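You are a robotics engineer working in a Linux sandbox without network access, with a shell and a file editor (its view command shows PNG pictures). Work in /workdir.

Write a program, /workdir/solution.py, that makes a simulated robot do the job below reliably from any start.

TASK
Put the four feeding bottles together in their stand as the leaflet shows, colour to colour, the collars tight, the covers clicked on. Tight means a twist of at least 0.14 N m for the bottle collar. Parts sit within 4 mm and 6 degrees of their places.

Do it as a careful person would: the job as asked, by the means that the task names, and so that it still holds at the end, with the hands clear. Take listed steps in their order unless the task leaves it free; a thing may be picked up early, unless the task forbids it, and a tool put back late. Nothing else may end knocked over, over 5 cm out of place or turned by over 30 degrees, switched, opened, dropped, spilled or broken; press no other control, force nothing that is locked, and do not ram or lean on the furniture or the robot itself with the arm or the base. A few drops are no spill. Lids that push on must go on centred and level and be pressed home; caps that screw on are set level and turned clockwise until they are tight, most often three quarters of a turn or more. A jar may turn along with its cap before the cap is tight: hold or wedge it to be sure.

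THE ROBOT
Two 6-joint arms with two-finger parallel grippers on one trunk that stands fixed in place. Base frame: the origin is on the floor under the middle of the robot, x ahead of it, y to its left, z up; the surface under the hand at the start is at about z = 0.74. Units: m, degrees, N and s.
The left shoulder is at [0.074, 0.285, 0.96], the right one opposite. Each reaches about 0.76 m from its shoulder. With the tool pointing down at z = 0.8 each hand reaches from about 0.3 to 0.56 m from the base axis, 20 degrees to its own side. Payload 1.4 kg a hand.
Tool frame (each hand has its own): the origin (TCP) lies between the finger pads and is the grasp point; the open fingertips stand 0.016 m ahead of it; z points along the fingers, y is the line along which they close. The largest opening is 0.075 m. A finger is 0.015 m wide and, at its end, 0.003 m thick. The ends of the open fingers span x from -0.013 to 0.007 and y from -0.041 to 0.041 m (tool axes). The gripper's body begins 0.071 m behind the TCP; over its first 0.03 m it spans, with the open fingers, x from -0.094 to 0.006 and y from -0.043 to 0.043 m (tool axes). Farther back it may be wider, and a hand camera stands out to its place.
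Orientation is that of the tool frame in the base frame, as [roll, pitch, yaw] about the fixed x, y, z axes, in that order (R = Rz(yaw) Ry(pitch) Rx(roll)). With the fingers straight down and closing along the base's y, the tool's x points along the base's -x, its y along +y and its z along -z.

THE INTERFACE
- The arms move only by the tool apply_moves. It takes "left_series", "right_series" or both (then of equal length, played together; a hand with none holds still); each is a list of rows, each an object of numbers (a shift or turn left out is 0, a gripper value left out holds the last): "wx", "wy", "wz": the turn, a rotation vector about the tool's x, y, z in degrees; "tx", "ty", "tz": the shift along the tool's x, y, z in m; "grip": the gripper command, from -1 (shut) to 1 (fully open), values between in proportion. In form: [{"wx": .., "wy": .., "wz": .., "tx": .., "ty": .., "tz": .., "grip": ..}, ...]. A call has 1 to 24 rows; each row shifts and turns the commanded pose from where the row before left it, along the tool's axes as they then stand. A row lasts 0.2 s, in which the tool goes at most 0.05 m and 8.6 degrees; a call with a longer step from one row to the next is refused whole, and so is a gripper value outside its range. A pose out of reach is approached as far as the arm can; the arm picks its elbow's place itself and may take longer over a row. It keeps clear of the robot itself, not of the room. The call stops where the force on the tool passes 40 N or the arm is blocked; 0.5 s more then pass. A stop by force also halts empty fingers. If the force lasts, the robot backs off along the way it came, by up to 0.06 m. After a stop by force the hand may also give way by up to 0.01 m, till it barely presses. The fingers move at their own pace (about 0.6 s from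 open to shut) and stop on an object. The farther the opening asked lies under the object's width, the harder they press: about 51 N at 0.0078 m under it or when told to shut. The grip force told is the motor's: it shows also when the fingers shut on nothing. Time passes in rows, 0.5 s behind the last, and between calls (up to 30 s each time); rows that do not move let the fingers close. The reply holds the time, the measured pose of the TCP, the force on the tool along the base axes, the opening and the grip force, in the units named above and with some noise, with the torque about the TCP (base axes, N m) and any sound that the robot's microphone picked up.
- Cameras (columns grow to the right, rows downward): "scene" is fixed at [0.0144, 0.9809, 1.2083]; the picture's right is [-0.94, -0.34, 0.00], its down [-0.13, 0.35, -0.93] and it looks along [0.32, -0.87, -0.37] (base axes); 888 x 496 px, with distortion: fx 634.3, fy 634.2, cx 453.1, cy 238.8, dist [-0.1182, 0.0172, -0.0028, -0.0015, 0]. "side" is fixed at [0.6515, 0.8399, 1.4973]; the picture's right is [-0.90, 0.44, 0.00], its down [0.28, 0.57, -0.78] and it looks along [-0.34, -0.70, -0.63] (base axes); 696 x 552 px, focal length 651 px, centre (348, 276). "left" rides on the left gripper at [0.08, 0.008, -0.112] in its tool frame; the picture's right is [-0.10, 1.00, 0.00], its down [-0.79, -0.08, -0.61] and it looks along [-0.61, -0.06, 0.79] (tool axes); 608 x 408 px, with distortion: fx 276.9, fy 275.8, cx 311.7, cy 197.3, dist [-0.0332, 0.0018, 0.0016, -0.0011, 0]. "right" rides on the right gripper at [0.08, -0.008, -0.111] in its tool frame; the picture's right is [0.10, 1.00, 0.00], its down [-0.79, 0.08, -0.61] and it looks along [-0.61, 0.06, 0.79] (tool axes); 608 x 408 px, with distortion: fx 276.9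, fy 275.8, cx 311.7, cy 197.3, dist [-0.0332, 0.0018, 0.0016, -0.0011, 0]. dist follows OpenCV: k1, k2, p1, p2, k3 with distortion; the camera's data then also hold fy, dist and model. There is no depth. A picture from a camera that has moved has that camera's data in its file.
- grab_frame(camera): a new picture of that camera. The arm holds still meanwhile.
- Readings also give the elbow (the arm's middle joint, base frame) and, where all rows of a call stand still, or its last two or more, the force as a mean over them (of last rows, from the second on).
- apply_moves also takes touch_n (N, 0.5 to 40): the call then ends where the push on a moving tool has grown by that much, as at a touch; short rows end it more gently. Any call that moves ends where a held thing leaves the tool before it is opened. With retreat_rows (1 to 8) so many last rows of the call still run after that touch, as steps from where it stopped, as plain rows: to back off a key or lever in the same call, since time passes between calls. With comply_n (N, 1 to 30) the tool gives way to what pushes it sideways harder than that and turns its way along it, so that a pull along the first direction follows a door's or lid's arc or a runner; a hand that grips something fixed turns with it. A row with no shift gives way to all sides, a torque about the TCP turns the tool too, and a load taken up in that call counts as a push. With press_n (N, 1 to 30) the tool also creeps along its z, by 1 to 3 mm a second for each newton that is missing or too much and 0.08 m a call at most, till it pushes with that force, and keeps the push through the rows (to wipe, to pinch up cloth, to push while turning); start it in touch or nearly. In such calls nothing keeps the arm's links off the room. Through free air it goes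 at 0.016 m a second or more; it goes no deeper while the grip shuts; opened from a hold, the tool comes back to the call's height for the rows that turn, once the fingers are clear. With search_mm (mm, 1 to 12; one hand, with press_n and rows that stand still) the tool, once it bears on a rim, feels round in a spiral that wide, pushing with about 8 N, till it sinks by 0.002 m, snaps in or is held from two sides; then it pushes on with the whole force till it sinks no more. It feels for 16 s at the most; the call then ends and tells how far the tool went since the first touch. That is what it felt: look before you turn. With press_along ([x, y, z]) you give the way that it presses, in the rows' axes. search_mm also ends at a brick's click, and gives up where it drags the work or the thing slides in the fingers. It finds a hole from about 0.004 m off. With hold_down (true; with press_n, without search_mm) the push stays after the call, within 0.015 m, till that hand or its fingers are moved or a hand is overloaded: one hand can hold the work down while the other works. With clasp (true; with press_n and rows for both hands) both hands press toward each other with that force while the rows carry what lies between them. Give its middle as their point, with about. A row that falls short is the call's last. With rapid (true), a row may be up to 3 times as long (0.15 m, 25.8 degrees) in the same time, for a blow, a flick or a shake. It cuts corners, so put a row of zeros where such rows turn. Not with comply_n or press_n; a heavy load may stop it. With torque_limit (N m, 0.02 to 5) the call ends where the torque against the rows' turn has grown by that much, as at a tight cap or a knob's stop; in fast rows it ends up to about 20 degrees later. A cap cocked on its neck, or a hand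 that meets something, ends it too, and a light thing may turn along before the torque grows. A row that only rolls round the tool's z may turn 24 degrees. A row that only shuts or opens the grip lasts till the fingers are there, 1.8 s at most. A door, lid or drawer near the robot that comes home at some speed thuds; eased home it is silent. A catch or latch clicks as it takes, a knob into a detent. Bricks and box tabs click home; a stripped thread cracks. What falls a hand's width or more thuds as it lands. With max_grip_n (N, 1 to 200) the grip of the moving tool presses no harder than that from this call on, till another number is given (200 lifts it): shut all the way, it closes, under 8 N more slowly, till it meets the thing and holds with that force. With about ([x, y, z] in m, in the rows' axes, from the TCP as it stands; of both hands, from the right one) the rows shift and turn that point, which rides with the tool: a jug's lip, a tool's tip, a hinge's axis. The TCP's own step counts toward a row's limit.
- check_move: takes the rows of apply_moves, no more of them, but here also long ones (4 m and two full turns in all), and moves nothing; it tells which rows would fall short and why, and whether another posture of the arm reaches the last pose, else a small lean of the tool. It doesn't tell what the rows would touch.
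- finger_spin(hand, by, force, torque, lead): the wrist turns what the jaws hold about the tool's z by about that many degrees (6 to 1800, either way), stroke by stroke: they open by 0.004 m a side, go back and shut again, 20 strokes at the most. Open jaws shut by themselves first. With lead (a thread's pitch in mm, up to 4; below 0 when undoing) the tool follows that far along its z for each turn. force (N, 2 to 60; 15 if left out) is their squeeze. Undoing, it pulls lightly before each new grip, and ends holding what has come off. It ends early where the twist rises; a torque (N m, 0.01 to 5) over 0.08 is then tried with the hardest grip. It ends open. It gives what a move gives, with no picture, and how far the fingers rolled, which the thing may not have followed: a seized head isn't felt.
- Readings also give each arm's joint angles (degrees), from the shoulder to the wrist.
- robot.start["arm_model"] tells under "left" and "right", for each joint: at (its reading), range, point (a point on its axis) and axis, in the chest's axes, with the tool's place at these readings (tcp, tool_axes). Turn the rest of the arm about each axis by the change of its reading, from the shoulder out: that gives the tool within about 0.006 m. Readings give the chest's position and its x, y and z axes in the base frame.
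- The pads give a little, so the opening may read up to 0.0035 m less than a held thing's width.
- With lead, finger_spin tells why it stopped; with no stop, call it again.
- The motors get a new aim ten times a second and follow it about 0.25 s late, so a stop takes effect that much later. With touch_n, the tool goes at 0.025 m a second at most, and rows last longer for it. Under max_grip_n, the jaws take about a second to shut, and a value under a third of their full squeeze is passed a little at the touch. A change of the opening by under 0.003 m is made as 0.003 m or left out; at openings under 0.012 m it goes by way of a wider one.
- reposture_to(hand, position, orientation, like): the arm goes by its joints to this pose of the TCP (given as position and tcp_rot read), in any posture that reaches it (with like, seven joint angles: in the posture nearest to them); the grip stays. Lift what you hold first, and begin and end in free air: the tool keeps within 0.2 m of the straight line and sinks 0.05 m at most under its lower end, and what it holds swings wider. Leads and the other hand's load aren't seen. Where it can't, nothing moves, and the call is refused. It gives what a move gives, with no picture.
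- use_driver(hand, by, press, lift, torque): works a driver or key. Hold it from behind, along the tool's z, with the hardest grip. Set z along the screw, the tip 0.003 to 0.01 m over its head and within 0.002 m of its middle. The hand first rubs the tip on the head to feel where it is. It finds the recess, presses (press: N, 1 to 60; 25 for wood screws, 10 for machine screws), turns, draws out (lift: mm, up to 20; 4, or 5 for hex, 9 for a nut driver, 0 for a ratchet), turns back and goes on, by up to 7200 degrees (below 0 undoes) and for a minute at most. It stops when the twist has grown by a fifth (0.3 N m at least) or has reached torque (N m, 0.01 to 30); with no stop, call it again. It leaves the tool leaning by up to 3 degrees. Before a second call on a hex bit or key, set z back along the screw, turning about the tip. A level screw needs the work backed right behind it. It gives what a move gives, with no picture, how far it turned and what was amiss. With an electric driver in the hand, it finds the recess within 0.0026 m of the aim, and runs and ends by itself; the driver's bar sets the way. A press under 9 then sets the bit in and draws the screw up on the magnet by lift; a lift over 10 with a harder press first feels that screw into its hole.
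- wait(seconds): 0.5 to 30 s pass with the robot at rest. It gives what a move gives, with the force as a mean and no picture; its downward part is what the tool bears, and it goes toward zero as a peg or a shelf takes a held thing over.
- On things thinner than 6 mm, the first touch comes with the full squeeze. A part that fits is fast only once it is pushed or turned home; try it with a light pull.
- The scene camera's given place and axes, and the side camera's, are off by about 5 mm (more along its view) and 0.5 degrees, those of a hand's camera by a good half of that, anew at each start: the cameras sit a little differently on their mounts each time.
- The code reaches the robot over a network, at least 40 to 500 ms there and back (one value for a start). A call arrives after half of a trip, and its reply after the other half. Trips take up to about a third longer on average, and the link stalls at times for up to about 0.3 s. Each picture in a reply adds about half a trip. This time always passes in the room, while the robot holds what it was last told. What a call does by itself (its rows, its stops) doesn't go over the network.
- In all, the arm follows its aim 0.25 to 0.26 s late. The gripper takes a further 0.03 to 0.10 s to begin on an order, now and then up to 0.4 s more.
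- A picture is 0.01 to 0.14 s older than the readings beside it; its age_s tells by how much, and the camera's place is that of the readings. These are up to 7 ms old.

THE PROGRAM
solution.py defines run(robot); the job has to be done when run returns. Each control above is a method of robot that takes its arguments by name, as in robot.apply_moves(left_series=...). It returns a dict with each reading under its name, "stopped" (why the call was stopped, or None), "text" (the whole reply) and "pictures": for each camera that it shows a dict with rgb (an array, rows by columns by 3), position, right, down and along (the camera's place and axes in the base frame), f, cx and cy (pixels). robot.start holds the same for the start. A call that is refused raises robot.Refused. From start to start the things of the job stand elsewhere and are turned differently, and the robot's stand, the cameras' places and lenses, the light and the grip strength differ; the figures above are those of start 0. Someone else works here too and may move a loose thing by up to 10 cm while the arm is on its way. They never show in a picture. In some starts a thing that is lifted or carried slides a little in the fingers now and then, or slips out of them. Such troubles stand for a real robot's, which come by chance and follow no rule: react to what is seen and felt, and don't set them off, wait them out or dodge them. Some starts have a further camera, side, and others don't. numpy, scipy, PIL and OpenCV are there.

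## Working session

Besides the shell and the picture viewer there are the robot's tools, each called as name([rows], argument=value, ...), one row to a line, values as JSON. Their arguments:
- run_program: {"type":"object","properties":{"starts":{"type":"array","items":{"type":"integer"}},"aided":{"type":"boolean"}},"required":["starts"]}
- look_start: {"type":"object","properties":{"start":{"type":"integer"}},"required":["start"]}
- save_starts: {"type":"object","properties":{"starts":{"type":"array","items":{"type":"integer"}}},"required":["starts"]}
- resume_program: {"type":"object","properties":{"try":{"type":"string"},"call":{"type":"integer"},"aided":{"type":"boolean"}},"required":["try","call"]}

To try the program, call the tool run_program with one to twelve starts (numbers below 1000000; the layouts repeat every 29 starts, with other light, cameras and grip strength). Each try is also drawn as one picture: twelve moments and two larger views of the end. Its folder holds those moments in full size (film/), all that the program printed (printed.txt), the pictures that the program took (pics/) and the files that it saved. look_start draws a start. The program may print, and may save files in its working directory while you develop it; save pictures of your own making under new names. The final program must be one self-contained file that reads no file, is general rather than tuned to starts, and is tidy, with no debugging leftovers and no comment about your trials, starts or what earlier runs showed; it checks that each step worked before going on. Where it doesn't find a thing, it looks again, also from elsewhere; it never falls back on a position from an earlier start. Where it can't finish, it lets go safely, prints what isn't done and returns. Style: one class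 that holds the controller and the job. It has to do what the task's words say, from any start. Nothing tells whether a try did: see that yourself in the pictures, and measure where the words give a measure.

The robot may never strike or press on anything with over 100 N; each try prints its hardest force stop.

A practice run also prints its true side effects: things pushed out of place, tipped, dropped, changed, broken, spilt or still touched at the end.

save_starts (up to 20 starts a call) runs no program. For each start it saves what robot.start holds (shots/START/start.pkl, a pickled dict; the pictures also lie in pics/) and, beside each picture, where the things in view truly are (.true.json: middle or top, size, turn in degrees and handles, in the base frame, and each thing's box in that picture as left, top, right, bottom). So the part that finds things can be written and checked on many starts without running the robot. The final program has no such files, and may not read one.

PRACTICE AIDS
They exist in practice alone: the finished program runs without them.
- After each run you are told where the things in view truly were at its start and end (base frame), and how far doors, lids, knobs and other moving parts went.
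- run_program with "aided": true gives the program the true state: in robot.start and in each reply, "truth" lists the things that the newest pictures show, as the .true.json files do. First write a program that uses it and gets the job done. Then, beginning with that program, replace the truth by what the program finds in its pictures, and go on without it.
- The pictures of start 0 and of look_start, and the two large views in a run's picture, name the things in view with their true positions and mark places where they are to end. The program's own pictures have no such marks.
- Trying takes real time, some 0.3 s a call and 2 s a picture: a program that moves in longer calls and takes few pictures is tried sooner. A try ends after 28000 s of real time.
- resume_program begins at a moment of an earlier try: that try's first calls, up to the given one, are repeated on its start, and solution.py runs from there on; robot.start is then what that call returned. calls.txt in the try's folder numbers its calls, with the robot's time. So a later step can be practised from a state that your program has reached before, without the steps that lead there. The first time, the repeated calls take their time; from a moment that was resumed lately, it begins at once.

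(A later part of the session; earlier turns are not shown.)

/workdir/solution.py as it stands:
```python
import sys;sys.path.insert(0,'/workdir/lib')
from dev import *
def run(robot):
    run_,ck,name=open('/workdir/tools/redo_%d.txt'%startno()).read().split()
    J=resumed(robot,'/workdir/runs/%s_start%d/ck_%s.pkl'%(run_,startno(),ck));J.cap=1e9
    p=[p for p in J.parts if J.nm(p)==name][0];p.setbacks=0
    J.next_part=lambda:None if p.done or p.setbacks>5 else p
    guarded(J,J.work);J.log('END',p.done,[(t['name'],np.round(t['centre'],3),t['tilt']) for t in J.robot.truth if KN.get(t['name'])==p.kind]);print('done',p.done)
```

resume_program(try="049_start144", call=284, aided=true)

```text
start 144: the program ran to its end; ended at 543 s after 58 calls; force stops 0; side effects: none; picture: runs/050_start144/film.png
truly, at the start (base frame, m): bottle stand middle [0.426, 0.15, 0.758], turned -90.0 degrees; feeding bottle middle [0.554, 0.29, 0.802], turned 84.0 degrees; vent tube middle [0.363, 0.415, 0.751], turned 161.0 degrees; latex teat middle [0.338, -0.018, 0.76], turned -172.0 degrees; feeding bottle middle [0.586, 0.572, 0.802], turned 159.0 degrees; vent tube middle [0.492, 0.398, 0.751], turned 40.0 degrees; latex teat middle [0.325, -0.216, 0.76], turned 89.0 degrees; feeding bottle middle [0.533, 0.072, 0.802], turned -9.0 degrees; vent tube middle [0.22, 0.22, 0.755], turned -19.0 degrees; latex teat middle [0.328, 0.06, 0.76], turned 4.0 degrees; feeding bottle middle [0.459, 0.553, 0.802], turned 172.0 degrees; vent tube middle [0.322, 0.142, 0.751], turned -139.0 degrees; latex teat middle [0.639, -0.12, 0.76], turned 59.0 degrees; bottle collar middle [0.237, -0.156, 0.75], turned -117.0 degrees; teat cover middle [0.539, -0.069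, 0.765], turned 44.0 degrees; bottle collar middle [0.267, -0.045, 0.75], turned -63.0 degrees
truly, at the end (base frame, m): bottle stand middle [0.426, 0.15, 0.758], turned -90.0 degrees; feeding bottle middle [0.429, 0.284, 0.81], turned 84.0 degrees; vent tube middle [0.432, 0.196, 0.831], turned 129.0 degrees; latex teat middle [0.338, -0.018, 0.76], turned -172.0 degrees; feeding bottle middle [0.431, 0.195, 0.81], turned 129.0 degrees; vent tube middle [0.429, 0.284, 0.831], turned 112.0 degrees; latex teat middle [0.325, -0.216, 0.76], turned 89.0 degrees; feeding bottle middle [0.429, 0.105, 0.81], turned -18.0 degrees; vent tube middle [0.429, 0.106, 0.831], turned 80.0 degrees; latex teat middle [0.328, 0.06, 0.76], turned 4.0 degrees; feeding bottle middle [0.43, 0.016, 0.81], turned 81.0 degrees; vent tube middle [0.43, 0.016, 0.831], turned -157.0 degrees; latex teat middle [0.639, -0.12, 0.76], turned 59.0 degrees; bottle collar middle [0.237, -0.156, 0.75], turned -117.0 degrees; teat cover middle [0.539, -0.069, 0.765], turned 44.0 degrees; bottle collar middle [0.267, -0.045, 0.75], turned -63.0 degrees
done True
```

```bash
cd /workdir && cp lib/job.py solution.py && grep -vE "^  #" runs/050_start144/log.txt | cut -c1-200 | head -30; grep -E "^  #" runs/050_start144/log.txt | cut -c1-170 | head -16
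```

```text
CHECKPOINT 284 284
STEP vent1p ring yellow setbacks 0 t 0 cpu 1 [229.28 265.19 751.97] [-0.33 -0.94  0.05]
 PLAN 31.7 vent1p left h80 z [-0.15  0.09 -0.98] lean 85 (array([0.36, 0.41, 0.74]), array([-0.7 ,  0.7 ,  0.14])) cpu 5.8
 PLAN 31.7 vent1p left h80 z [-0.15  0.09 -0.98] lean 85 (array([0.36, 0.41, 0.74]), array([-0.7 ,  0.7 ,  0.14])) cpu 5.4
  look 73 #288 left rinp100 rinb98 riny100 botb95 venp92 teay71
  look 74 #291 left rinb100 botb100 venp92
  look 75 #298 left rinb100 botb100 venp92 teay73
 HOLD vent1p [-79.5   -0.02  24.32] [99.63 -0.42 -8.54] m0.93 s0.80 g24.7 TILT 87/87 ERR bottle [ 1.1 -0.2  1. ]
  look 76 #300 left venp99
 HOLD vent1p [-80.1   -0.15  24.8 ] [99.71 -0.4  -7.66] m0.99 s0.82 g24.7 TILT 82/82 ERR bottle [ 2.4 -1.1  1.8]
  look 77 #303 left venp99
 HOLD vent1p [-80.27  -0.19  24.98] [99.71 -0.39 -7.55] m0.99 s0.82 g24.7 TILT 82/82 ERR bottle [ 1.9 -1.   2.4]
 DOWN vent1p -3.0 [-0.39 -0.49  2.99]
 LETGO vent1p [-59.97 309.43 -39.74] [-70.04  69.98  14.06]
  look 78 #313 left venp100
CHECKPOINT 313 313
STEP vent1p ring yellow setbacks 0.5 t 504 cpu 15 [364.11 415.44 742.94] [-0.67  0.73  0.15]
  look 79 #315 left rinp96 botp83 venp92
 PLAN 3.9 vent1p left h90 z [ 0.2  -0.43 -0.88] lean 55 None cpu 1.0
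  look 80 #318 left venp99
  look 81 #321 left venp93
  look 82 #326 left venp98
 HOLD vent1p [75.56  1.08 60.43] [-82.5   -1.82 -56.48] m0.99 s0.72 g32.2 TILT 81/83 ERR bottle [ 2.9 -1.6  1.7]
  look 83 #329 left venp97 venp96 teay95 colg97 covp72 covb95 covy100
 HOLD vent1p [74.76  1.07 61.66] [-81.61  -1.85 -57.77] m0.96 s0.75 g32.2 TILT 1/1 ERR bottle [-2.   1.2 -0.7]
  look 84 #332 left boty100 botg92 venp54 venp98 venp91 teay97 coly100 colg87 covp75 covb97 covy100
 HOLD vent1p [74.32  1.12 62.45] [-80.81  -1.85 -58.87] m0.99 s0.43 g32.2 TILT 0/0 ERR bottle [-3.1  1.8 -0.7]
 DOWN vent1p 8.7 [-3.03  2.18 -8.7 ]
 LETGO vent1p [ 2.83 -2.87  9.1 ] [-1.24  0.32 99.99]
  look 85 #342 left botg95 venp82 venp85 venp86 teay95 coly100 colg100 covp67 covb100 covy100
  #285 472.1 right_series=20 [0.2217, -0.5198, 1.0202] [179.8, 10.0, 125.1] F[2.6, -1.9, 2.2] T[0.04, 0.05, -0.04] g47.0/0
  #286 473.2 left_series=1 max_grip_n=200 [0.2203, 0.5172, 1.0214] [-179.7, 10.4, -125.0] F[1.6, -0.6, -0.1] T[0.05, -0.03, 0.01] g38.2/0
  #287 476.3 left_series=12 [0.2229, 0.1882, 0.8331] [169.4, 1.5, -108.4] F[0.6, -0.2, 0.4] T[-0.06, 0.04, 0.01] g38.2/0
  #289 478.1 left_series=3 [0.2148, 0.1894, 0.7996] [169.3, 1.6, -107.9] F[-3.2, 1.8, 1.2] T[-0.01, 0.08, 0.01] g38.2/0
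  #290 479.0 left_series=1 [0.2141, 0.1893, 0.7958] [169.1, 1.4, -108.0] F[0.3, -1.0, 0.8] T[0.05, 0.02, -0.01] g38.2/0
  #292 480.6 left_series=2 [0.2098, 0.1906, 0.775] [169.2, 1.4, -108.0] F[0.2, -1.0, 1.9] T[0.01, 0.05, -0.03] g38.2/0
  #293 481.4 left_series=1 [0.2089, 0.1915, 0.771] [169.0, 0.9, -108.1] F[-0.3, -0.6, 0.1] T[0.05, 0.03, 0.02] g38.2/0
  #294 482.3 left_series=1 [0.2088, 0.1908, 0.7714] [168.6, 1.2, -108.2] F[-2.8, 1.6, 1.0] T[-0.07, -0.01, 0.0] g38.2/0
  #295 483.2 left_series=1 [0.2094, 0.1902, 0.7714] [169.6, 1.4, -108.1] F[1.7, 0.2, 0.3] T[0.0, -0.05, -0.03] g38.2/0
  #296 484.7 left_series=1 max_grip_n=20 [0.2124, 0.189, 0.7713] [170.2, 1.4, -108.2] F[2.9, -0.3, 0.6] T[-0.01, 0.06, -0.02] g24.7/20
  #297 485.9 left_series=3 [0.2169, 0.1872, 0.8023] [171.5, 1.2, -108.3] F[-0.3, 0.3, 0.2] T[-0.04, 0.0, 0.01] g24.7/19
  #299 492.5 left_series=23 [0.3094, 0.4671, 0.8011] [179.7, -2.9, 136.7] F[-1.1, -0.9, -0.2] T[-0.03, 0.03, 0.06] g24.7/20
  #301 493.8 left_series=1 [0.3127, 0.4686, 0.801] [-179.9, -3.2, 136.7] F[-1.6, 0.0, 0.4] T[0.01, -0.01, 0.03] g24.7/19
  #302 494.8 left_series=2 [0.3118, 0.4701, 0.7849] [-180.0, -3.2, 136.7] F[0.7, -0.9, 0.3] T[0.01, 0.0, 0.01] g24.7/20
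  #304 496.2 left_series=1 [0.3143, 0.4708, 0.7843] [179.5, -3.3, 136.7] F[-0.2, 0.2, 0.9] T[-0.01, 0.0, 0.02] g24.7/19
  #305 497.1 left_series=1 [0.3132, 0.4701, 0.7842] [179.7, -3.4, 136.7] F[0.6, 1.0, -1.0] T[-0.05, -0.01, -0.02] g24.7/19
```

```bash
cd /workdir && cat src/b_geom.py src/c_vis.py
```

```text
# ---------------------------------------------------------------- geometry

def norm(v):
    return np.linalg.norm(v, axis=-1)


def unit(v):
    return v / (norm(v)[..., None] + 1e-12)


def ramp(x, low, high):
    return np.clip((x - low) / (high - low), 0, 1)


def heading(angle):
    return np.stack([np.cos(angle), np.sin(angle), 0 * angle], -1)


def turn(axis, angle):
    """Rotation matrices about the coordinate axis of that number."""
    i, j = (axis + 1) % 3, (axis + 2) % 3
    rot = np.zeros(np.shape(angle) + (3, 3))
    rot[..., axis, axis] = 1
    rot[..., i, i] = rot[..., j, j] = np.cos(angle)
    rot[..., j, i] = np.sin(angle)
    rot[..., i, j] = -rot[..., j, i]
    return rot


def rotation(vector):
    return Rotation.from_rotvec(np.array(vector)).as_matrix()


def rotation_vector(rot):
    return Rotation.from_matrix(rot).as_rotvec()


def axes_round(axis):
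    """A rotation matrix whose z is the given axis and whose y is level, or nearly."""
    y = unit(np.cross(axis, UP if abs(axis[2]) < 0.9 else [1, 0, 0]))
    return np.stack([np.cross(y, axis), y, axis], 1)


def axes_at(tilts):
    """Axes that lean from upright by these angles (degrees), all the way round."""
    return [np.sin(tilt) * heading(azimuth) + np.cos(tilt) * UP for tilt in np.multiply(tilts, DEG)
            for azimuth in np.linspace(0, 2 * np.pi, max(1, round(24 * np.sin(tilt))), endpoint=False)]


def angle_between(one, other):
    return np.arctan2(norm(np.cross(one, other)), one @ other)


def make_pose(position, rot):
    pose = np.zeros(np.broadcast_shapes(np.shape(position)[:-1], np.shape(rot)[:-2]) + (4, 4))
    pose[..., :3, :3], pose[..., :3, 3], pose[..., 3, 3] = rot, position, 1
    return pose


def shifted(pose, shift):
    return make_pose(pose[..., :3, 3] + shift, pose[..., :3, :3])


def between(start, end, share):
    """Poses on the straight way from one pose to another."""
    swing = rotation_vector(end[:3, :3] @ start[:3, :3].T)
    return make_pose(start[:3, 3] + share * (end - start)[:3, 3], rotation(share * swing) @ start[:3, :3])


def steps_between(start, end, shift, swing):
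    """Poses that lead straight to the end, in steps no longer than this shift and this turn."""
    angle = norm(rotation_vector(end[:3, :3] @ start[:3, :3].T))
    count = int(max(norm((end - start)[:3, 3]) / shift, angle / swing)) + 1
    return between(start, end, np.arange(1, count + 1)[:, None] / count)


def carry(pose, points):
    """Points given in a frame, expressed outside it."""
    return points @ np.swapaxes(pose[..., :3, :3], -1, -2) + pose[..., None, :3, 3]


def outside_by(beyond):
    """The distance from a box-like shape, given how far a point lies beyond each pair of its faces."""
    return norm(np.maximum(beyond, 0)) + np.minimum(beyond.max(-1), 0)


def from_box(points, pose, half):
    return outside_by(np.abs((points - pose[:3, 3]) @ pose[:3, :3]) - half)


def swung(pose, pivot, vectors):
    """A pose turned about a point by each of these rotation vectors."""
    rot = rotation(vectors)
    return make_pose(pivot - rot @ pivot, rot) @ pose


def aligned(pose, foot, axis, new_foot, new_axis):
    """A pose that goes along with a part from one place to another."""
    swing = unit(np.cross(axis, new_axis)) * angle_between(axis, new_axis)
    return shifted(swung(pose, foot, swing), new_foot - foot)


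def poses_round(place, axis, leans, point):
    """Tool poses that have a point of the tool at a place, for each lean from an axis and each spin round it."""
    rot = axes_round(axis) @ turn(2, SPINS) @ turn(1, np.pi - leans)[:, None]
    return make_pose(place - rot @ point, rot)


def way_out(pose, grip):
    """The way along which a hand comes to a grip: along its fingers, but from above if it has to stretch."""
    return unit(-pose[..., :3, 2] + (grip.short > 0) * pose[..., 2:3, 0] * pose[..., :3, 0])


def tool_pose(position, azimuth, tilt, roll=0):
    """The tool pointing down, tilted towards an azimuth and rolled about its z (degrees)."""
    return make_pose(position, turn(2, azimuth * DEG) @ turn(1, np.pi - tilt * DEG) @ turn(2, roll * DEG))


# ---------------------------------------------------------------- kinematics

def other_hand(hand):
    return next(name for name in SIDE if name != hand)


def arm_base(hand):
    return np.array([0.06, 0.3 * SIDE[hand], 0.96])


def forward(q):
    """Shoulder, elbow, forearm's end and wrist, and the tool's pose, all from the arm's base."""
    swing = turn(2, q[..., 0])
    lean = np.cumsum(q[..., 1:4], -1) - [0, ELBOW_STRAIGHT, 0]
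    links = LINKS[:, None] * np.stack([np.sin(lean), 0 * lean, np.cos(lean)], -1)
    points = np.cumsum(np.concatenate([0 * links[..., :1, :], links], -2), -2) + [SHOULDER_OFFSET, 0, 0]
    points = points @ np.swapaxes(swing, -1, -2)
    rot = swing @ turn(1, lean[..., 2]) @ turn(0, q[..., 4]) @ turn(2, q[..., 5])
    return points, make_pose(points[..., 3, :] + rot @ WRIST_TO_TCP, rot)


def inverse(pose):
    """Joint angles for a tool pose given from the arm's base; out of reach, the elbow is straight."""
    wrist = pose[..., :3, 3] - pose[..., :3, :3] @ WRIST_TO_TCP
    swing = np.arctan2(wrist[..., 1], wrist[..., 0])
    rot = turn(2, -swing) @ pose[..., :3, :3]
    pitch = np.arctan2(rot[..., 0, 2], rot[..., 2, 2]) % (2 * np.pi)
    out = norm(wrist[..., :2]) - SHOULDER_OFFSET - LINKS[2] * np.sin(pitch)
    up = wrist[..., 2] - LINKS[2] * np.cos(pitch)
    upper, fore = LINKS[:2]
    bend = np.arccos(np.clip((out ** 2 + up ** 2 - upper ** 2 - fore ** 2) / (2 * upper * fore), -1, 1))
    lift = np.arctan2(out, up) - np.arctan2(fore * np.sin(bend), upper + fore * np.cos(bend))
    elbow = bend + ELBOW_STRAIGHT
    return np.stack([swing, lift, elbow, pitch - lift - elbow, -np.arcsin(np.clip(rot[..., 1, 2], -1, 1)),
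                     np.arctan2(rot[..., 1, 0], rot[..., 1, 1])], -1)


def wrist_axis(tool, q):
    """The axis about which the wrist bends sideways."""
    return (tool[..., :3, :3] @ turn(2, -q[..., 5]))[..., 0]


def joint_errors(state, q):
    """True minus read joint angles: fixed offsets, a drift, and the give under the arm's weight."""
    points, tool = forward(q)
    wrist, along = points[..., 3:, :], tool[..., None, :3, 2]
    centres = np.concatenate([(points[..., :3, :] + points[..., 1:, :]) / 2, wrist + 0.065 * along], -2)
    weights = 9.8 * np.array([1.5, 1.0, 0.45, 1.1])
    across = heading(q[..., 0] + np.pi / 2)
    axes = [across] * 3 + [wrist_axis(tool, q)]
    sag = np.zeros(np.shape(q))
    for k, axis in enumerate(axes):
        moment = np.cross(UP, weights[k:] @ (centres[..., k:, :] - points[..., k:k + 1, :]))
        sag[..., k + 1] = JOINT_GIVE[k + 1] * (axis * moment).sum(-1)
    errors = state[..., OFFSET] + state[..., DRIFT] + sag
    errors[..., 3:5] += state[..., GIVE] * sag[..., 3:5]
    return errors


def yielding(q, point, force):
    """How far each joint's aim has to lead for a point of the tool to push with a force."""
    places = forward(q[..., None, :] + 1e-6 * np.eye(7, 6))[1][..., :3, :] @ np.r_[point, 1]
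    work = (places * force[..., None, :]).sum(-1)
    return (work[..., :6] - work[..., 6:]) / 1e-6 * (1 / JOINT_STIFFNESS + JOINT_GIVE)


def parked(hand):
    return inverse(tool_pose([0.16, 0.22 * SIDE[hand], 0.06], 55 * SIDE[hand], 10))


def true_base(hand, state):
    return make_pose(arm_base(hand) + state[..., BASE_SHIFT], rotation(state[..., BASE_TURN]))


def true_arm(hand, state, q):
    """Where the arm's joints and its tool truly are when the joints read q."""
    points, tool = forward(q + joint_errors(state, q + state[..., OFFSET]))
    base = true_base(hand, state)
    return carry(base, points), base @ tool


def joints_for(hand, state, pose):
    """The joint readings at which the tool truly has that pose."""
    q = inverse(np.linalg.inv(true_base(hand, state)) @ pose)
    return q - joint_errors(state, q - joint_errors(state, q) + state[OFFSET])


def read_pose(reply, hand):
    rot = Rotation.from_euler("xyz", reply[hand + "_tcp_rot"], degrees=True).as_matrix()
    return make_pose(np.array(reply[hand + "_position"]) - arm_base(hand), rot)


# ---------------------------------------------------------------- pictures

def camera_pose(picture):
    axes = np.stack([picture["right"], picture["down"], picture["along"]], 1)
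    return make_pose(np.array(picture["position"]), Rotation.from_matrix(axes).as_matrix())


def hsv_planes(rgb):
    return cv2.split(cv2.cvtColor(cv2.GaussianBlur(np.asarray(rgb, np.float32), (0, 0), 0.7), cv2.COLOR_RGB2HSV))


def wood_hue(picture):
    """The hue that a camera gives the table where it does not mirror the room."""
    hue, saturation, _ = hsv_planes(picture["rgb"])
    wood = (hue > 10) & (hue < 45)
    return np.median(hue[wood & (saturation >= np.percentile(saturation[wood], 70))]) if wood.any() else 0


def make_view(picture, rack_hue, table_hue):
    """A picture with its lens, and for each paint a map of how well the pixels agree with it."""
    rgb = np.asarray(picture["rgb"], np.float32)
    hue, saturation, value = hsv_planes(rgb)
    paint = {"white": ramp(saturation, 0.3, 0.17) * ramp(value, 75, 115)}
    for name, hue0, hue1, sat0, sat1, chroma, bright in PAINTS:
        if name == "pale blue":  # a blue cast brings the rack's hue up to that of the vents
            hue0 += float(np.clip(rack_hue - 178, 0, 16))
        elif name == "yellow" and sat0 > 0.5:  # a warm cast brings the table's up to that of yellow in the shade
            hue0 += float(np.clip(table_hue - 26, 0, 7))
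        agreement = (ramp(hue, hue0 - 3, hue0 + 3) * ramp(hue, hue1 + 3, hue1 - 3)
                     * ramp(saturation, sat0 * 0.8, sat0 * 1.2) * ramp(saturation, sat1 * 1.15, sat1 * 0.85)
                     * ramp(saturation * value, chroma * 0.7, chroma * 1.3)
                     * ramp(value, bright * 0.8 - 1, bright * 1.2))
        paint[name] = np.maximum(agreement, paint.get(name, 0))
    return Record(rgb=rgb, paint=paint, size=np.array(rgb.shape[1::-1]), pose=camera_pose(picture),
                  focal=np.array([picture["f"], picture.get("fy", picture["f"])]),
                  centre=np.array([picture["cx"], picture["cy"]]) - 0.5,
                  lens=np.array(picture.get("dist", [0] * 5), float))


def project(view, points):
    local = (points - view.pose[:3, 3]) @ view.pose[:3, :3]
    x, y = np.moveaxis(np.clip(local[..., :2] / np.maximum(local[..., 2:], 1e-3), -2, 2), -1, 0)
    k1, k2, p1, p2, k3 = view.lens
    r2 = np.minimum(x * x + y * y, 2.5)
    gain = 1 + r2 * (k1 + r2 * (k2 + r2 * k3))
    return view.centre + view.focal * np.stack([x * gain + 2 * p1 * x * y + p2 * (r2 + 2 * x * x),
                                                y * gain + p1 * (r2 + 2 * y * y) + 2 * p2 * x * y], -1)


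def pixel_slopes(view, points):
    """How the points' pixels change as the points move."""
    steps = project(view, points[..., None, :] + 1e-5 * np.eye(3)) - project(view, points)[..., None, :]
    return np.swapaxes(steps, -1, -2) / 1e-5


def rays(view, pixels):
    flat = ((np.reshape(pixels, (-1, 1, 2)) - view.centre) / view.focal).astype(float)
    flat = cv2.undistortPoints(flat, np.eye(3), view.lens)[:, 0]
    return unit(np.c_[flat, np.ones(len(flat))]) @ view.pose[:3, :3].T


def at_height(view, pixel, height):
    """The point of that height which a pixel shows."""
    eye, ray = view.pose[:3, 3], rays(view, pixel)[0]
    return eye + ray * (height - eye[2]) / min(ray[2], -0.05)


def sample(image, pixels):
    pixels = np.asarray(pixels, np.float32)
    return cv2.remap(image, pixels[..., 0], pixels[..., 1], cv2.INTER_LINEAR, borderMode=cv2.BORDER_REPLICATE)


def ray_hits(kind, foot, axis, eye, directions):
    """How far along each ray a part's surface lies; infinite where the ray misses it."""
    profile = PROFILES[kind]
    (r0, h0), (r1, h1) = profile[:-1].T, profile[1:].T + [[0], [1e-6]]
    height, climb = (eye - foot) @ axis, (directions @ axis)[:, None] + 1e-9
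    origin, sideways = eye - foot - height * axis, directions - climb * axis
    a, b = (sideways ** 2).sum(1)[:, None], (sideways @ origin)[:, None]
    start, span = (h0 - height) / climb, (h1 - h0) / climb
    square = a * span ** 2 - (r1 - r0) ** 2 + 1e-18
    linear = (a * start + b) * span - r0 * (r1 - r0)
    root = linear ** 2 - square * (a * start ** 2 + 2 * b * start + origin @ origin - r0 ** 2)
    share = (np.multiply.outer([-1, 1], np.sqrt(np.maximum(root, 0))) - linear) / square
    distance = start + share * span
    return np.where((root >= 0) & (share >= 0) & (share <= 1) & (distance > 0), distance, np.inf).min((0, 2))


def subset(record, keep):
    return Record(**{name: values[keep] for name, values in vars(record).items()})


def outline(view, kind, foot, axis, spacing=3.0):
    """Points along a part's outline and circles as the view would show them, with outward normals."""
    profile, axes, eye = PROFILES[kind], axes_round(axis), view.pose[:3, 3]
    local = (eye - foot) @ axes
    step = spacing * max(0.08, norm(local - profile[-1, 1] * UP / 2)) / view.focal[0]
    rows = []
    for radius, height, mark in [(*corner, RIM) for corner in profile[1:-1]] + CIRCLES.get(kind, []):
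        angles = np.arange(0, 2 * np.pi, min(step / radius, 0.8))
        rows.append(np.c_[angles, np.tile([radius, height, 0, 0, mark], (len(angles), 1))])
    for low, high in zip(profile[1:-2], profile[2:-1]):
        slope = high - low
        grazing = (low[0] * slope[1] - (low[1] - local[2]) * slope[0]) / (slope[1] * norm(local[:2]) + 1e-12)
        if abs(grazing) < 1:
            count = max(1, int(norm(slope) / step))
            along = low + np.outer((np.arange(count) + 0.5) / count, slope)
            for angle in np.arctan2(local[1], local[0]) + np.arccos(grazing) * np.array([-1, 1]):
                rows.append(np.c_[np.full(count, angle), along, np.tile([*slope, RIM], (count, 1))])
    angle, radius, height, widen, rise, mark = np.concatenate(rows).T[..., None]
    radial = heading(angle[:, 0]) @ axes.T
    points = foot + radius * radial + height * axis
    tangent = np.where(rise > 0, widen * radial + rise * axis, np.cross(axis, radial))
    ray, distance = unit(points - eye), norm(points - eye)
    normal = unit(np.cross(tangent, ray))
    one, other = (ray_hits(kind, foot, axis, eye, unit(ray + sign * 0.15 / view.focal[0] * normal))
                  for sign in (1, -1))
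    outward = np.select([mark == HOLE, mark == LABEL_FOOT], [-radial, -axis], axis)
    mark = mark[:, 0]
    normal *= np.where(mark == RIM, np.where(np.isinf(one), 1, -1), np.sign((normal * outward).sum(1)))[:, None]
    facing = np.abs(np.maximum(one, other) - distance) < 0.002
    shown = np.where(mark == RIM, np.isinf(one) != np.isinf(other), facing)
    slopes = pixel_slopes(view, points)
    across = unit(np.einsum("nij,nj->ni", slopes, tangent)[:, ::-1] * [1, -1])
    across *= np.sign(np.einsum("ni,nij,nj->n", across, slopes, normal))[:, None]
    painted = np.full(len(points), True)
    if kind == "bottle":
        inner = unit(ray - 2 / view.focal[0] * normal)
        height = local[2] + np.minimum(ray_hits(kind, foot, axis, eye, inner), 9) * (inner @ axis)
        painted = (LABEL[0] < height) & (height < LABEL[1])
    line = Record(points=points, pixels=project(view, points), across=across, mark=mark, distance=distance,
                  slopes=np.einsum("ni,nij->nj", across, slopes), painted=painted)
    return subset(line, shown & (painted | (mark == RIM)) & (ray @ view.pose[:3, 2] > 0.3))


def in_sight(view, pixels):
    """Which pixels lie in the picture and are not covered by the hand."""
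    inside = ((pixels > 3) & (pixels < view.size - 4)).all(-1)
    column, row = np.moveaxis(np.clip(pixels, 0, view.size - 1).astype(int), -1, 0)
    return inside & ~view.covered[row, column]


def find_edges(view, line, colour, reach, lenient=False):
    """Searches across an outline for the edge of that paint: offsets in pixels and their weights.

    Lenient, it also takes a plain contrast, as shade or sheen may hide the paint on either side.
    """
    steps = np.arange(-reach - 3, reach + 3.01, 0.5)
    pixels = line.pixels[:, None] + steps[:, None] * line.across[:, None]
    paint, rgb = sample(view.paint[colour], pixels), sample(view.rgb, pixels)
    if not line.painted.all():
        paint[~line.painted] = sample(view.paint["white"], pixels[~line.painted])
    lit = paint * rgb.max(2)
    lit = np.minimum(1, 1.5 * (lit / (lit.max(1, keepdims=True) + 10)) ** 2)
    paint = np.where((line.mark == HOLE)[:, None], lit, paint)
    count, rows = len(steps) - 12, np.arange(len(pixels))

    def beside(values, side):
        return sum(values[:, 6 + side * k:6 + side * k + count] for k in range(2, 6)) / 4

    fall = beside(paint, -1) - beside(paint, 1)
    if lenient:
        contrast = norm(beside(rgb, -1) - beside(rgb, 1))
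        fall = np.maximum(fall, (0.6 + 0.2 * beside(paint, -1)) * contrast / (contrast + 25))
    rough = (fall * (1 - 0.3 * (steps[6:-6] / reach) ** 2)).argmax(1) + 6
    change = (rgb[rows, rough - 4] + rgb[rows, rough - 5] - rgb[rows, rough + 4] - rgb[rows, rough + 5]) / 2
    level = np.einsum("nsc,nc->ns", rgb, unit(change))
    drop = np.pad(level[:, :-4] + level[:, 1:-3] - level[:, 3:-1] - level[:, 4:], ((0, 0), (2, 2)))
    peak = rough - 3 + drop[rows[:, None], rough[:, None] + np.arange(-3, 4)].argmax(1)
    before, top, after = (drop[rows, peak + k] for k in (-1, 0, 1))
    offset = steps[peak] + 0.25 * np.clip((before - after) / np.minimum(before - 2 * top + after, -1e-6), -1, 1)
    offset += 0.4 * (change.sum(1) < 0)  # a bright background bleeds into the part
    found = (fall[rows, rough - 6] > 0.35) & (norm(change) > 18) & (top >= np.maximum(before, after))
    return offset, found * np.clip(norm(change) / 60, 0, 1)


def best_shift(paint, line, window):
    """The shift, up to a window of pixels, at which an outline best encloses paint, and how well it does."""
    line = subset(line, line.painted & (line.mark != HOLE))
    line = subset(line, slice(None, None, len(line.mark) // 60 + 1))
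    size = 2 * window + 1
    total = np.zeros((size, size), np.float32)
    for sign in (1, -1):
        for pixel in line.pixels - sign * 2 * line.across:
            total += sign * cv2.getRectSubPix(paint, (size, size), tuple(pixel))
    row, column = np.unravel_index(total.argmax(), total.shape)
    return np.array([column, row]) - window, total.max() / max(len(line.mark), 8)
```

```bash
cd /workdir && cat src/f_survey.py; python3 -m pyflakes solution.py 2>&1 | head; grep -nE "open\(|pickle|imwrite|truth|start [0-9]|trial|debug|TODO" solution.py | head
```

```text
    # ------------------------------------------------------------ searching

    def viewpoint(self, hand, target, azimuth, tilt, distance):
        """The tool pose from which the hand's camera has the target just above the fingers."""
        pose = tool_pose(target, azimuth, tilt)
        eye = self.arms[hand].mount[:3, 3] + distance * np.array([-np.sin(18 * DEG), 0, np.cos(18 * DEG)])
        return shifted(pose, -pose[..., :3, :3] @ eye)

    def survey(self):
        """Looks over the whole table with each hand in turn, and then for whatever has not been seen."""
        views = []
        for hand, side in SIDE.items():
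            self.park(other_hand(hand))
            for x, y, azimuth, tilt, distance in SURVEY:
                pose = self.viewpoint(hand, [x, side * y, TABLE], side * azimuth, tilt, distance)
                self.travel(hand, inverse(shifted(pose, -arm_base(hand))))
                view = self.look(hand)
                view.rgb, view.paint = view.rgb.astype(np.uint8), None
                views.append(view)
        if not all(self.search(ring) for ring in self.rings):
            raise RuntimeError("the stand is nowhere to be seen")
        self.find_fixtures(views)
        self.surveyed = True
        for part in self.parts:
            self.search(part)
        feet = np.array([part.foot for part in self.parts if part.known])
        self.work_area = feet.min(0) + 0.04, feet.max(0)

    def find_fixtures(self, views):
        """Places the drying rack and the leaflet, by their pale footprints on a plan of the table."""
        cell = 0.003
        grid = np.stack(np.meshgrid(np.arange(0.1, 0.95, cell), np.arange(-0.6, 0.6, cell), TABLE + PLATE,
                                    indexing="ij"), -1)[:, :, 0]
        plans = {}
        for hand in SIDE:
            total, count = np.zeros(grid.shape), np.full(grid.shape[:2], 1e-3)
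            for view in (view for view in views if view.hand == hand):
                self.aim(view)
                pixels, ray = project(view, grid), unit(grid - view.pose[:3, 3])
                weight = in_sight(view, pixels) * (ray @ view.pose[:3, 2] > 0.5) * ray[..., 2] ** 4
                total, count = total + weight[..., None] * sample(view.rgb, pixels), count + weight
            plans[hand] = total, count
        plan = (sum(total[..., 1] for total, _ in plans.values()) / sum(count for _, count in plans.values()))
        plan[from_box(grid, *self.stand()) < 0.006] = np.median(plan)
        offsets = cell * np.stack(np.meshgrid(*[np.arange(-85, 86)] * 2, 0, indexing="ij"), -1)[:, :, 0]

        def best_place(half, border, open_behind):
            places = []
            for angle in np.arange(-45, 45.1, 1.5) * DEG:
                local = offsets @ turn(2, angle)
                beyond = (np.abs(local[..., 1::-1]) - half).max(-1)
                inside = ramp(beyond, cell / 2, -cell / 2)
                round_it = (1 - inside) * (beyond < border) * (local[..., 0] < (0 if open_behind else 1))
                score = cv2.filter2D(plan, -1, inside / inside.sum() - round_it / round_it.sum())
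                places.append((score.max(), angle, np.unravel_index(score.argmax(), score.shape)))
            _, angle, index = max(places)
            return make_pose(grid[index] - PLATE * UP, turn(2, angle))

        rack, leaflet = best_place(RACK, 0.012, False), best_place(LEAFLET, 0.02, True)
        self.boxes["rack"] = rack, np.array([*RACK[::-1], PLATE])
        self.posts = [("post", foot, UP) for foot in carry(rack, np.outer(np.arange(-1.5, 2), [0, 0.06, 0]))]
        self.boxes["leaflet"] = (leaflet @ make_pose([0.085, 0, 0.12], turn(1, 30 * DEG)),
                                 np.array([0.045, LEAFLET[0] + 0.005, 0.175]))
        on_rack = outside_by(np.abs((grid - rack[:3, 3]) @ rack[:3, :3])[..., 1::-1] - RACK) < -0.004
        for hand, (total, count) in plans.items():
            colour = np.median(total[on_rack] / count[on_rack, None], 0).astype(np.float32)
            self.arms[hand].rack_hue = cv2.cvtColor(colour[None, None], cv2.COLOR_RGB2HSV)[0, 0, 0]

    def stand(self):
        """The stand's plate as a box, its y along the rings."""
        feet = np.array([ring.foot for ring in self.rings])
        along = np.linalg.svd(feet - feet.mean(0))[2][0]
        return (make_pose(feet.mean(0), turn(2, np.arctan2(along[0], -along[1]))),
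                np.array([*STAND[::-1], PLATE]))

    def fixtures(self):
        return [*self.boxes.values()] + ([self.stand()] if self.surveyed else [])

    def inspect(self, point, distance):
        """Looks at a point from a free place in plain sight of it, a different one each time."""
        azimuths, tilts = np.meshgrid(np.arange(0, 360, 15), [-65, -55, 10, 20, 30, 40])
        choices = []
        for hand in SIDE:
            poses = self.viewpoint(hand, point, azimuths.ravel(), tilts.ravel(), distance)
            cost = self.costs(hand, poses, 0.02 * UP, self.gap(hand)) + self.random.uniform(0, 2, len(poses))
            q = self.solve(hand, poses)
            cost += 0.5 * norm(q - self.joints(hand)) + 5 * (self.headroom(hand, q) < 0)
            sight = unit((poses @ self.arms[hand].mount)[:, :3, 3] - point)
            for eye in self.eyes[-3:]:
                cost += 3 * (norm(sight - unit(eye - point)) < 0.45)
            for part in self.parts:
                if not part.lost and not part.hand and norm((part.foot - point)[:2]) > 0.03:
                    cost += 3 * np.isfinite(ray_hits(part.kind, part.foot, part.axis, point, sight))
            choices.append((cost.min(), hand, poses[cost.argmin()]))
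        cost, hand, pose = min(choices, key=lambda choice: choice[0])
        if np.isfinite(cost):
            self.park(other_hand(hand))
            self.travel(hand, self.solve(hand, pose))
            self.look(hand)

    def search(self, part):
        """Looks for a lost part, from where it last was outwards. Returns whether its place is known."""
        def middle():
            return part.foot + part.axis * PAINTED_MIDDLE[part.kind]

        if part.sightings < -1 and part.kind != "vent":  # an odd pose seen in passing may have been a wobble
            part.known, part.lost = False, True
        spots = np.array([[x, y, TABLE + 0.03] for x in (0.27, 0.44, 0.61) for y in np.arange(-0.56, 0.6, 0.16)])
        if part.foot.any():
            spots = [middle()] * 3 + list(spots[np.argsort(norm(spots - middle()))])
        for spot in spots:
            if part.lost:
                self.inspect(spot, 0.3)
            for _ in range(6):
                if not part.lost and part.sightings < 0:  # a late find has to hold from other sides, too
                    self.inspect(middle(), 0.25)
            part.lost |= part.sightings < 0
        return not part.lost

    def find_stand(self):
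        """Looks for the stand, with all that sits in it, if it has been moved. Returns whether its place is known."""
        for tried in range(10):
            if not self.stand_lost:
                break
            state, cov, middle = self.state.copy(), self.cov.copy(), self.stand()[0][:3, 3]
            self.doubt([*filter(self.in_stand, self.parts)], [0.04, 0.04, 0], [0, 0, 0.12], middle)
            for ring in self.rings:
                self.doubt([ring, *self.stack(ring)], [0.002, 0.002, 0], 0)
            self.inspect(middle + 0.05 * UP, 0.36 + 0.02 * (tried % 4))
            if self.stand_lost:
                self.state[:], self.cov = state, cov
        return not self.stand_lost
python3.13: No module named pyflakes
```

```bash
cd /workdir && cp lib/job.py solution.py && cp solution.py /tmp/solution_051.py && rm -rf /tmp/src_051 && cp -r src /tmp/src_051 && python3 -c "import ast;ast.parse(open('solution.py').read())" && df -h /workdir | tail -1
```

```text
/dev/vda        252G   25G   57G  30% /
```

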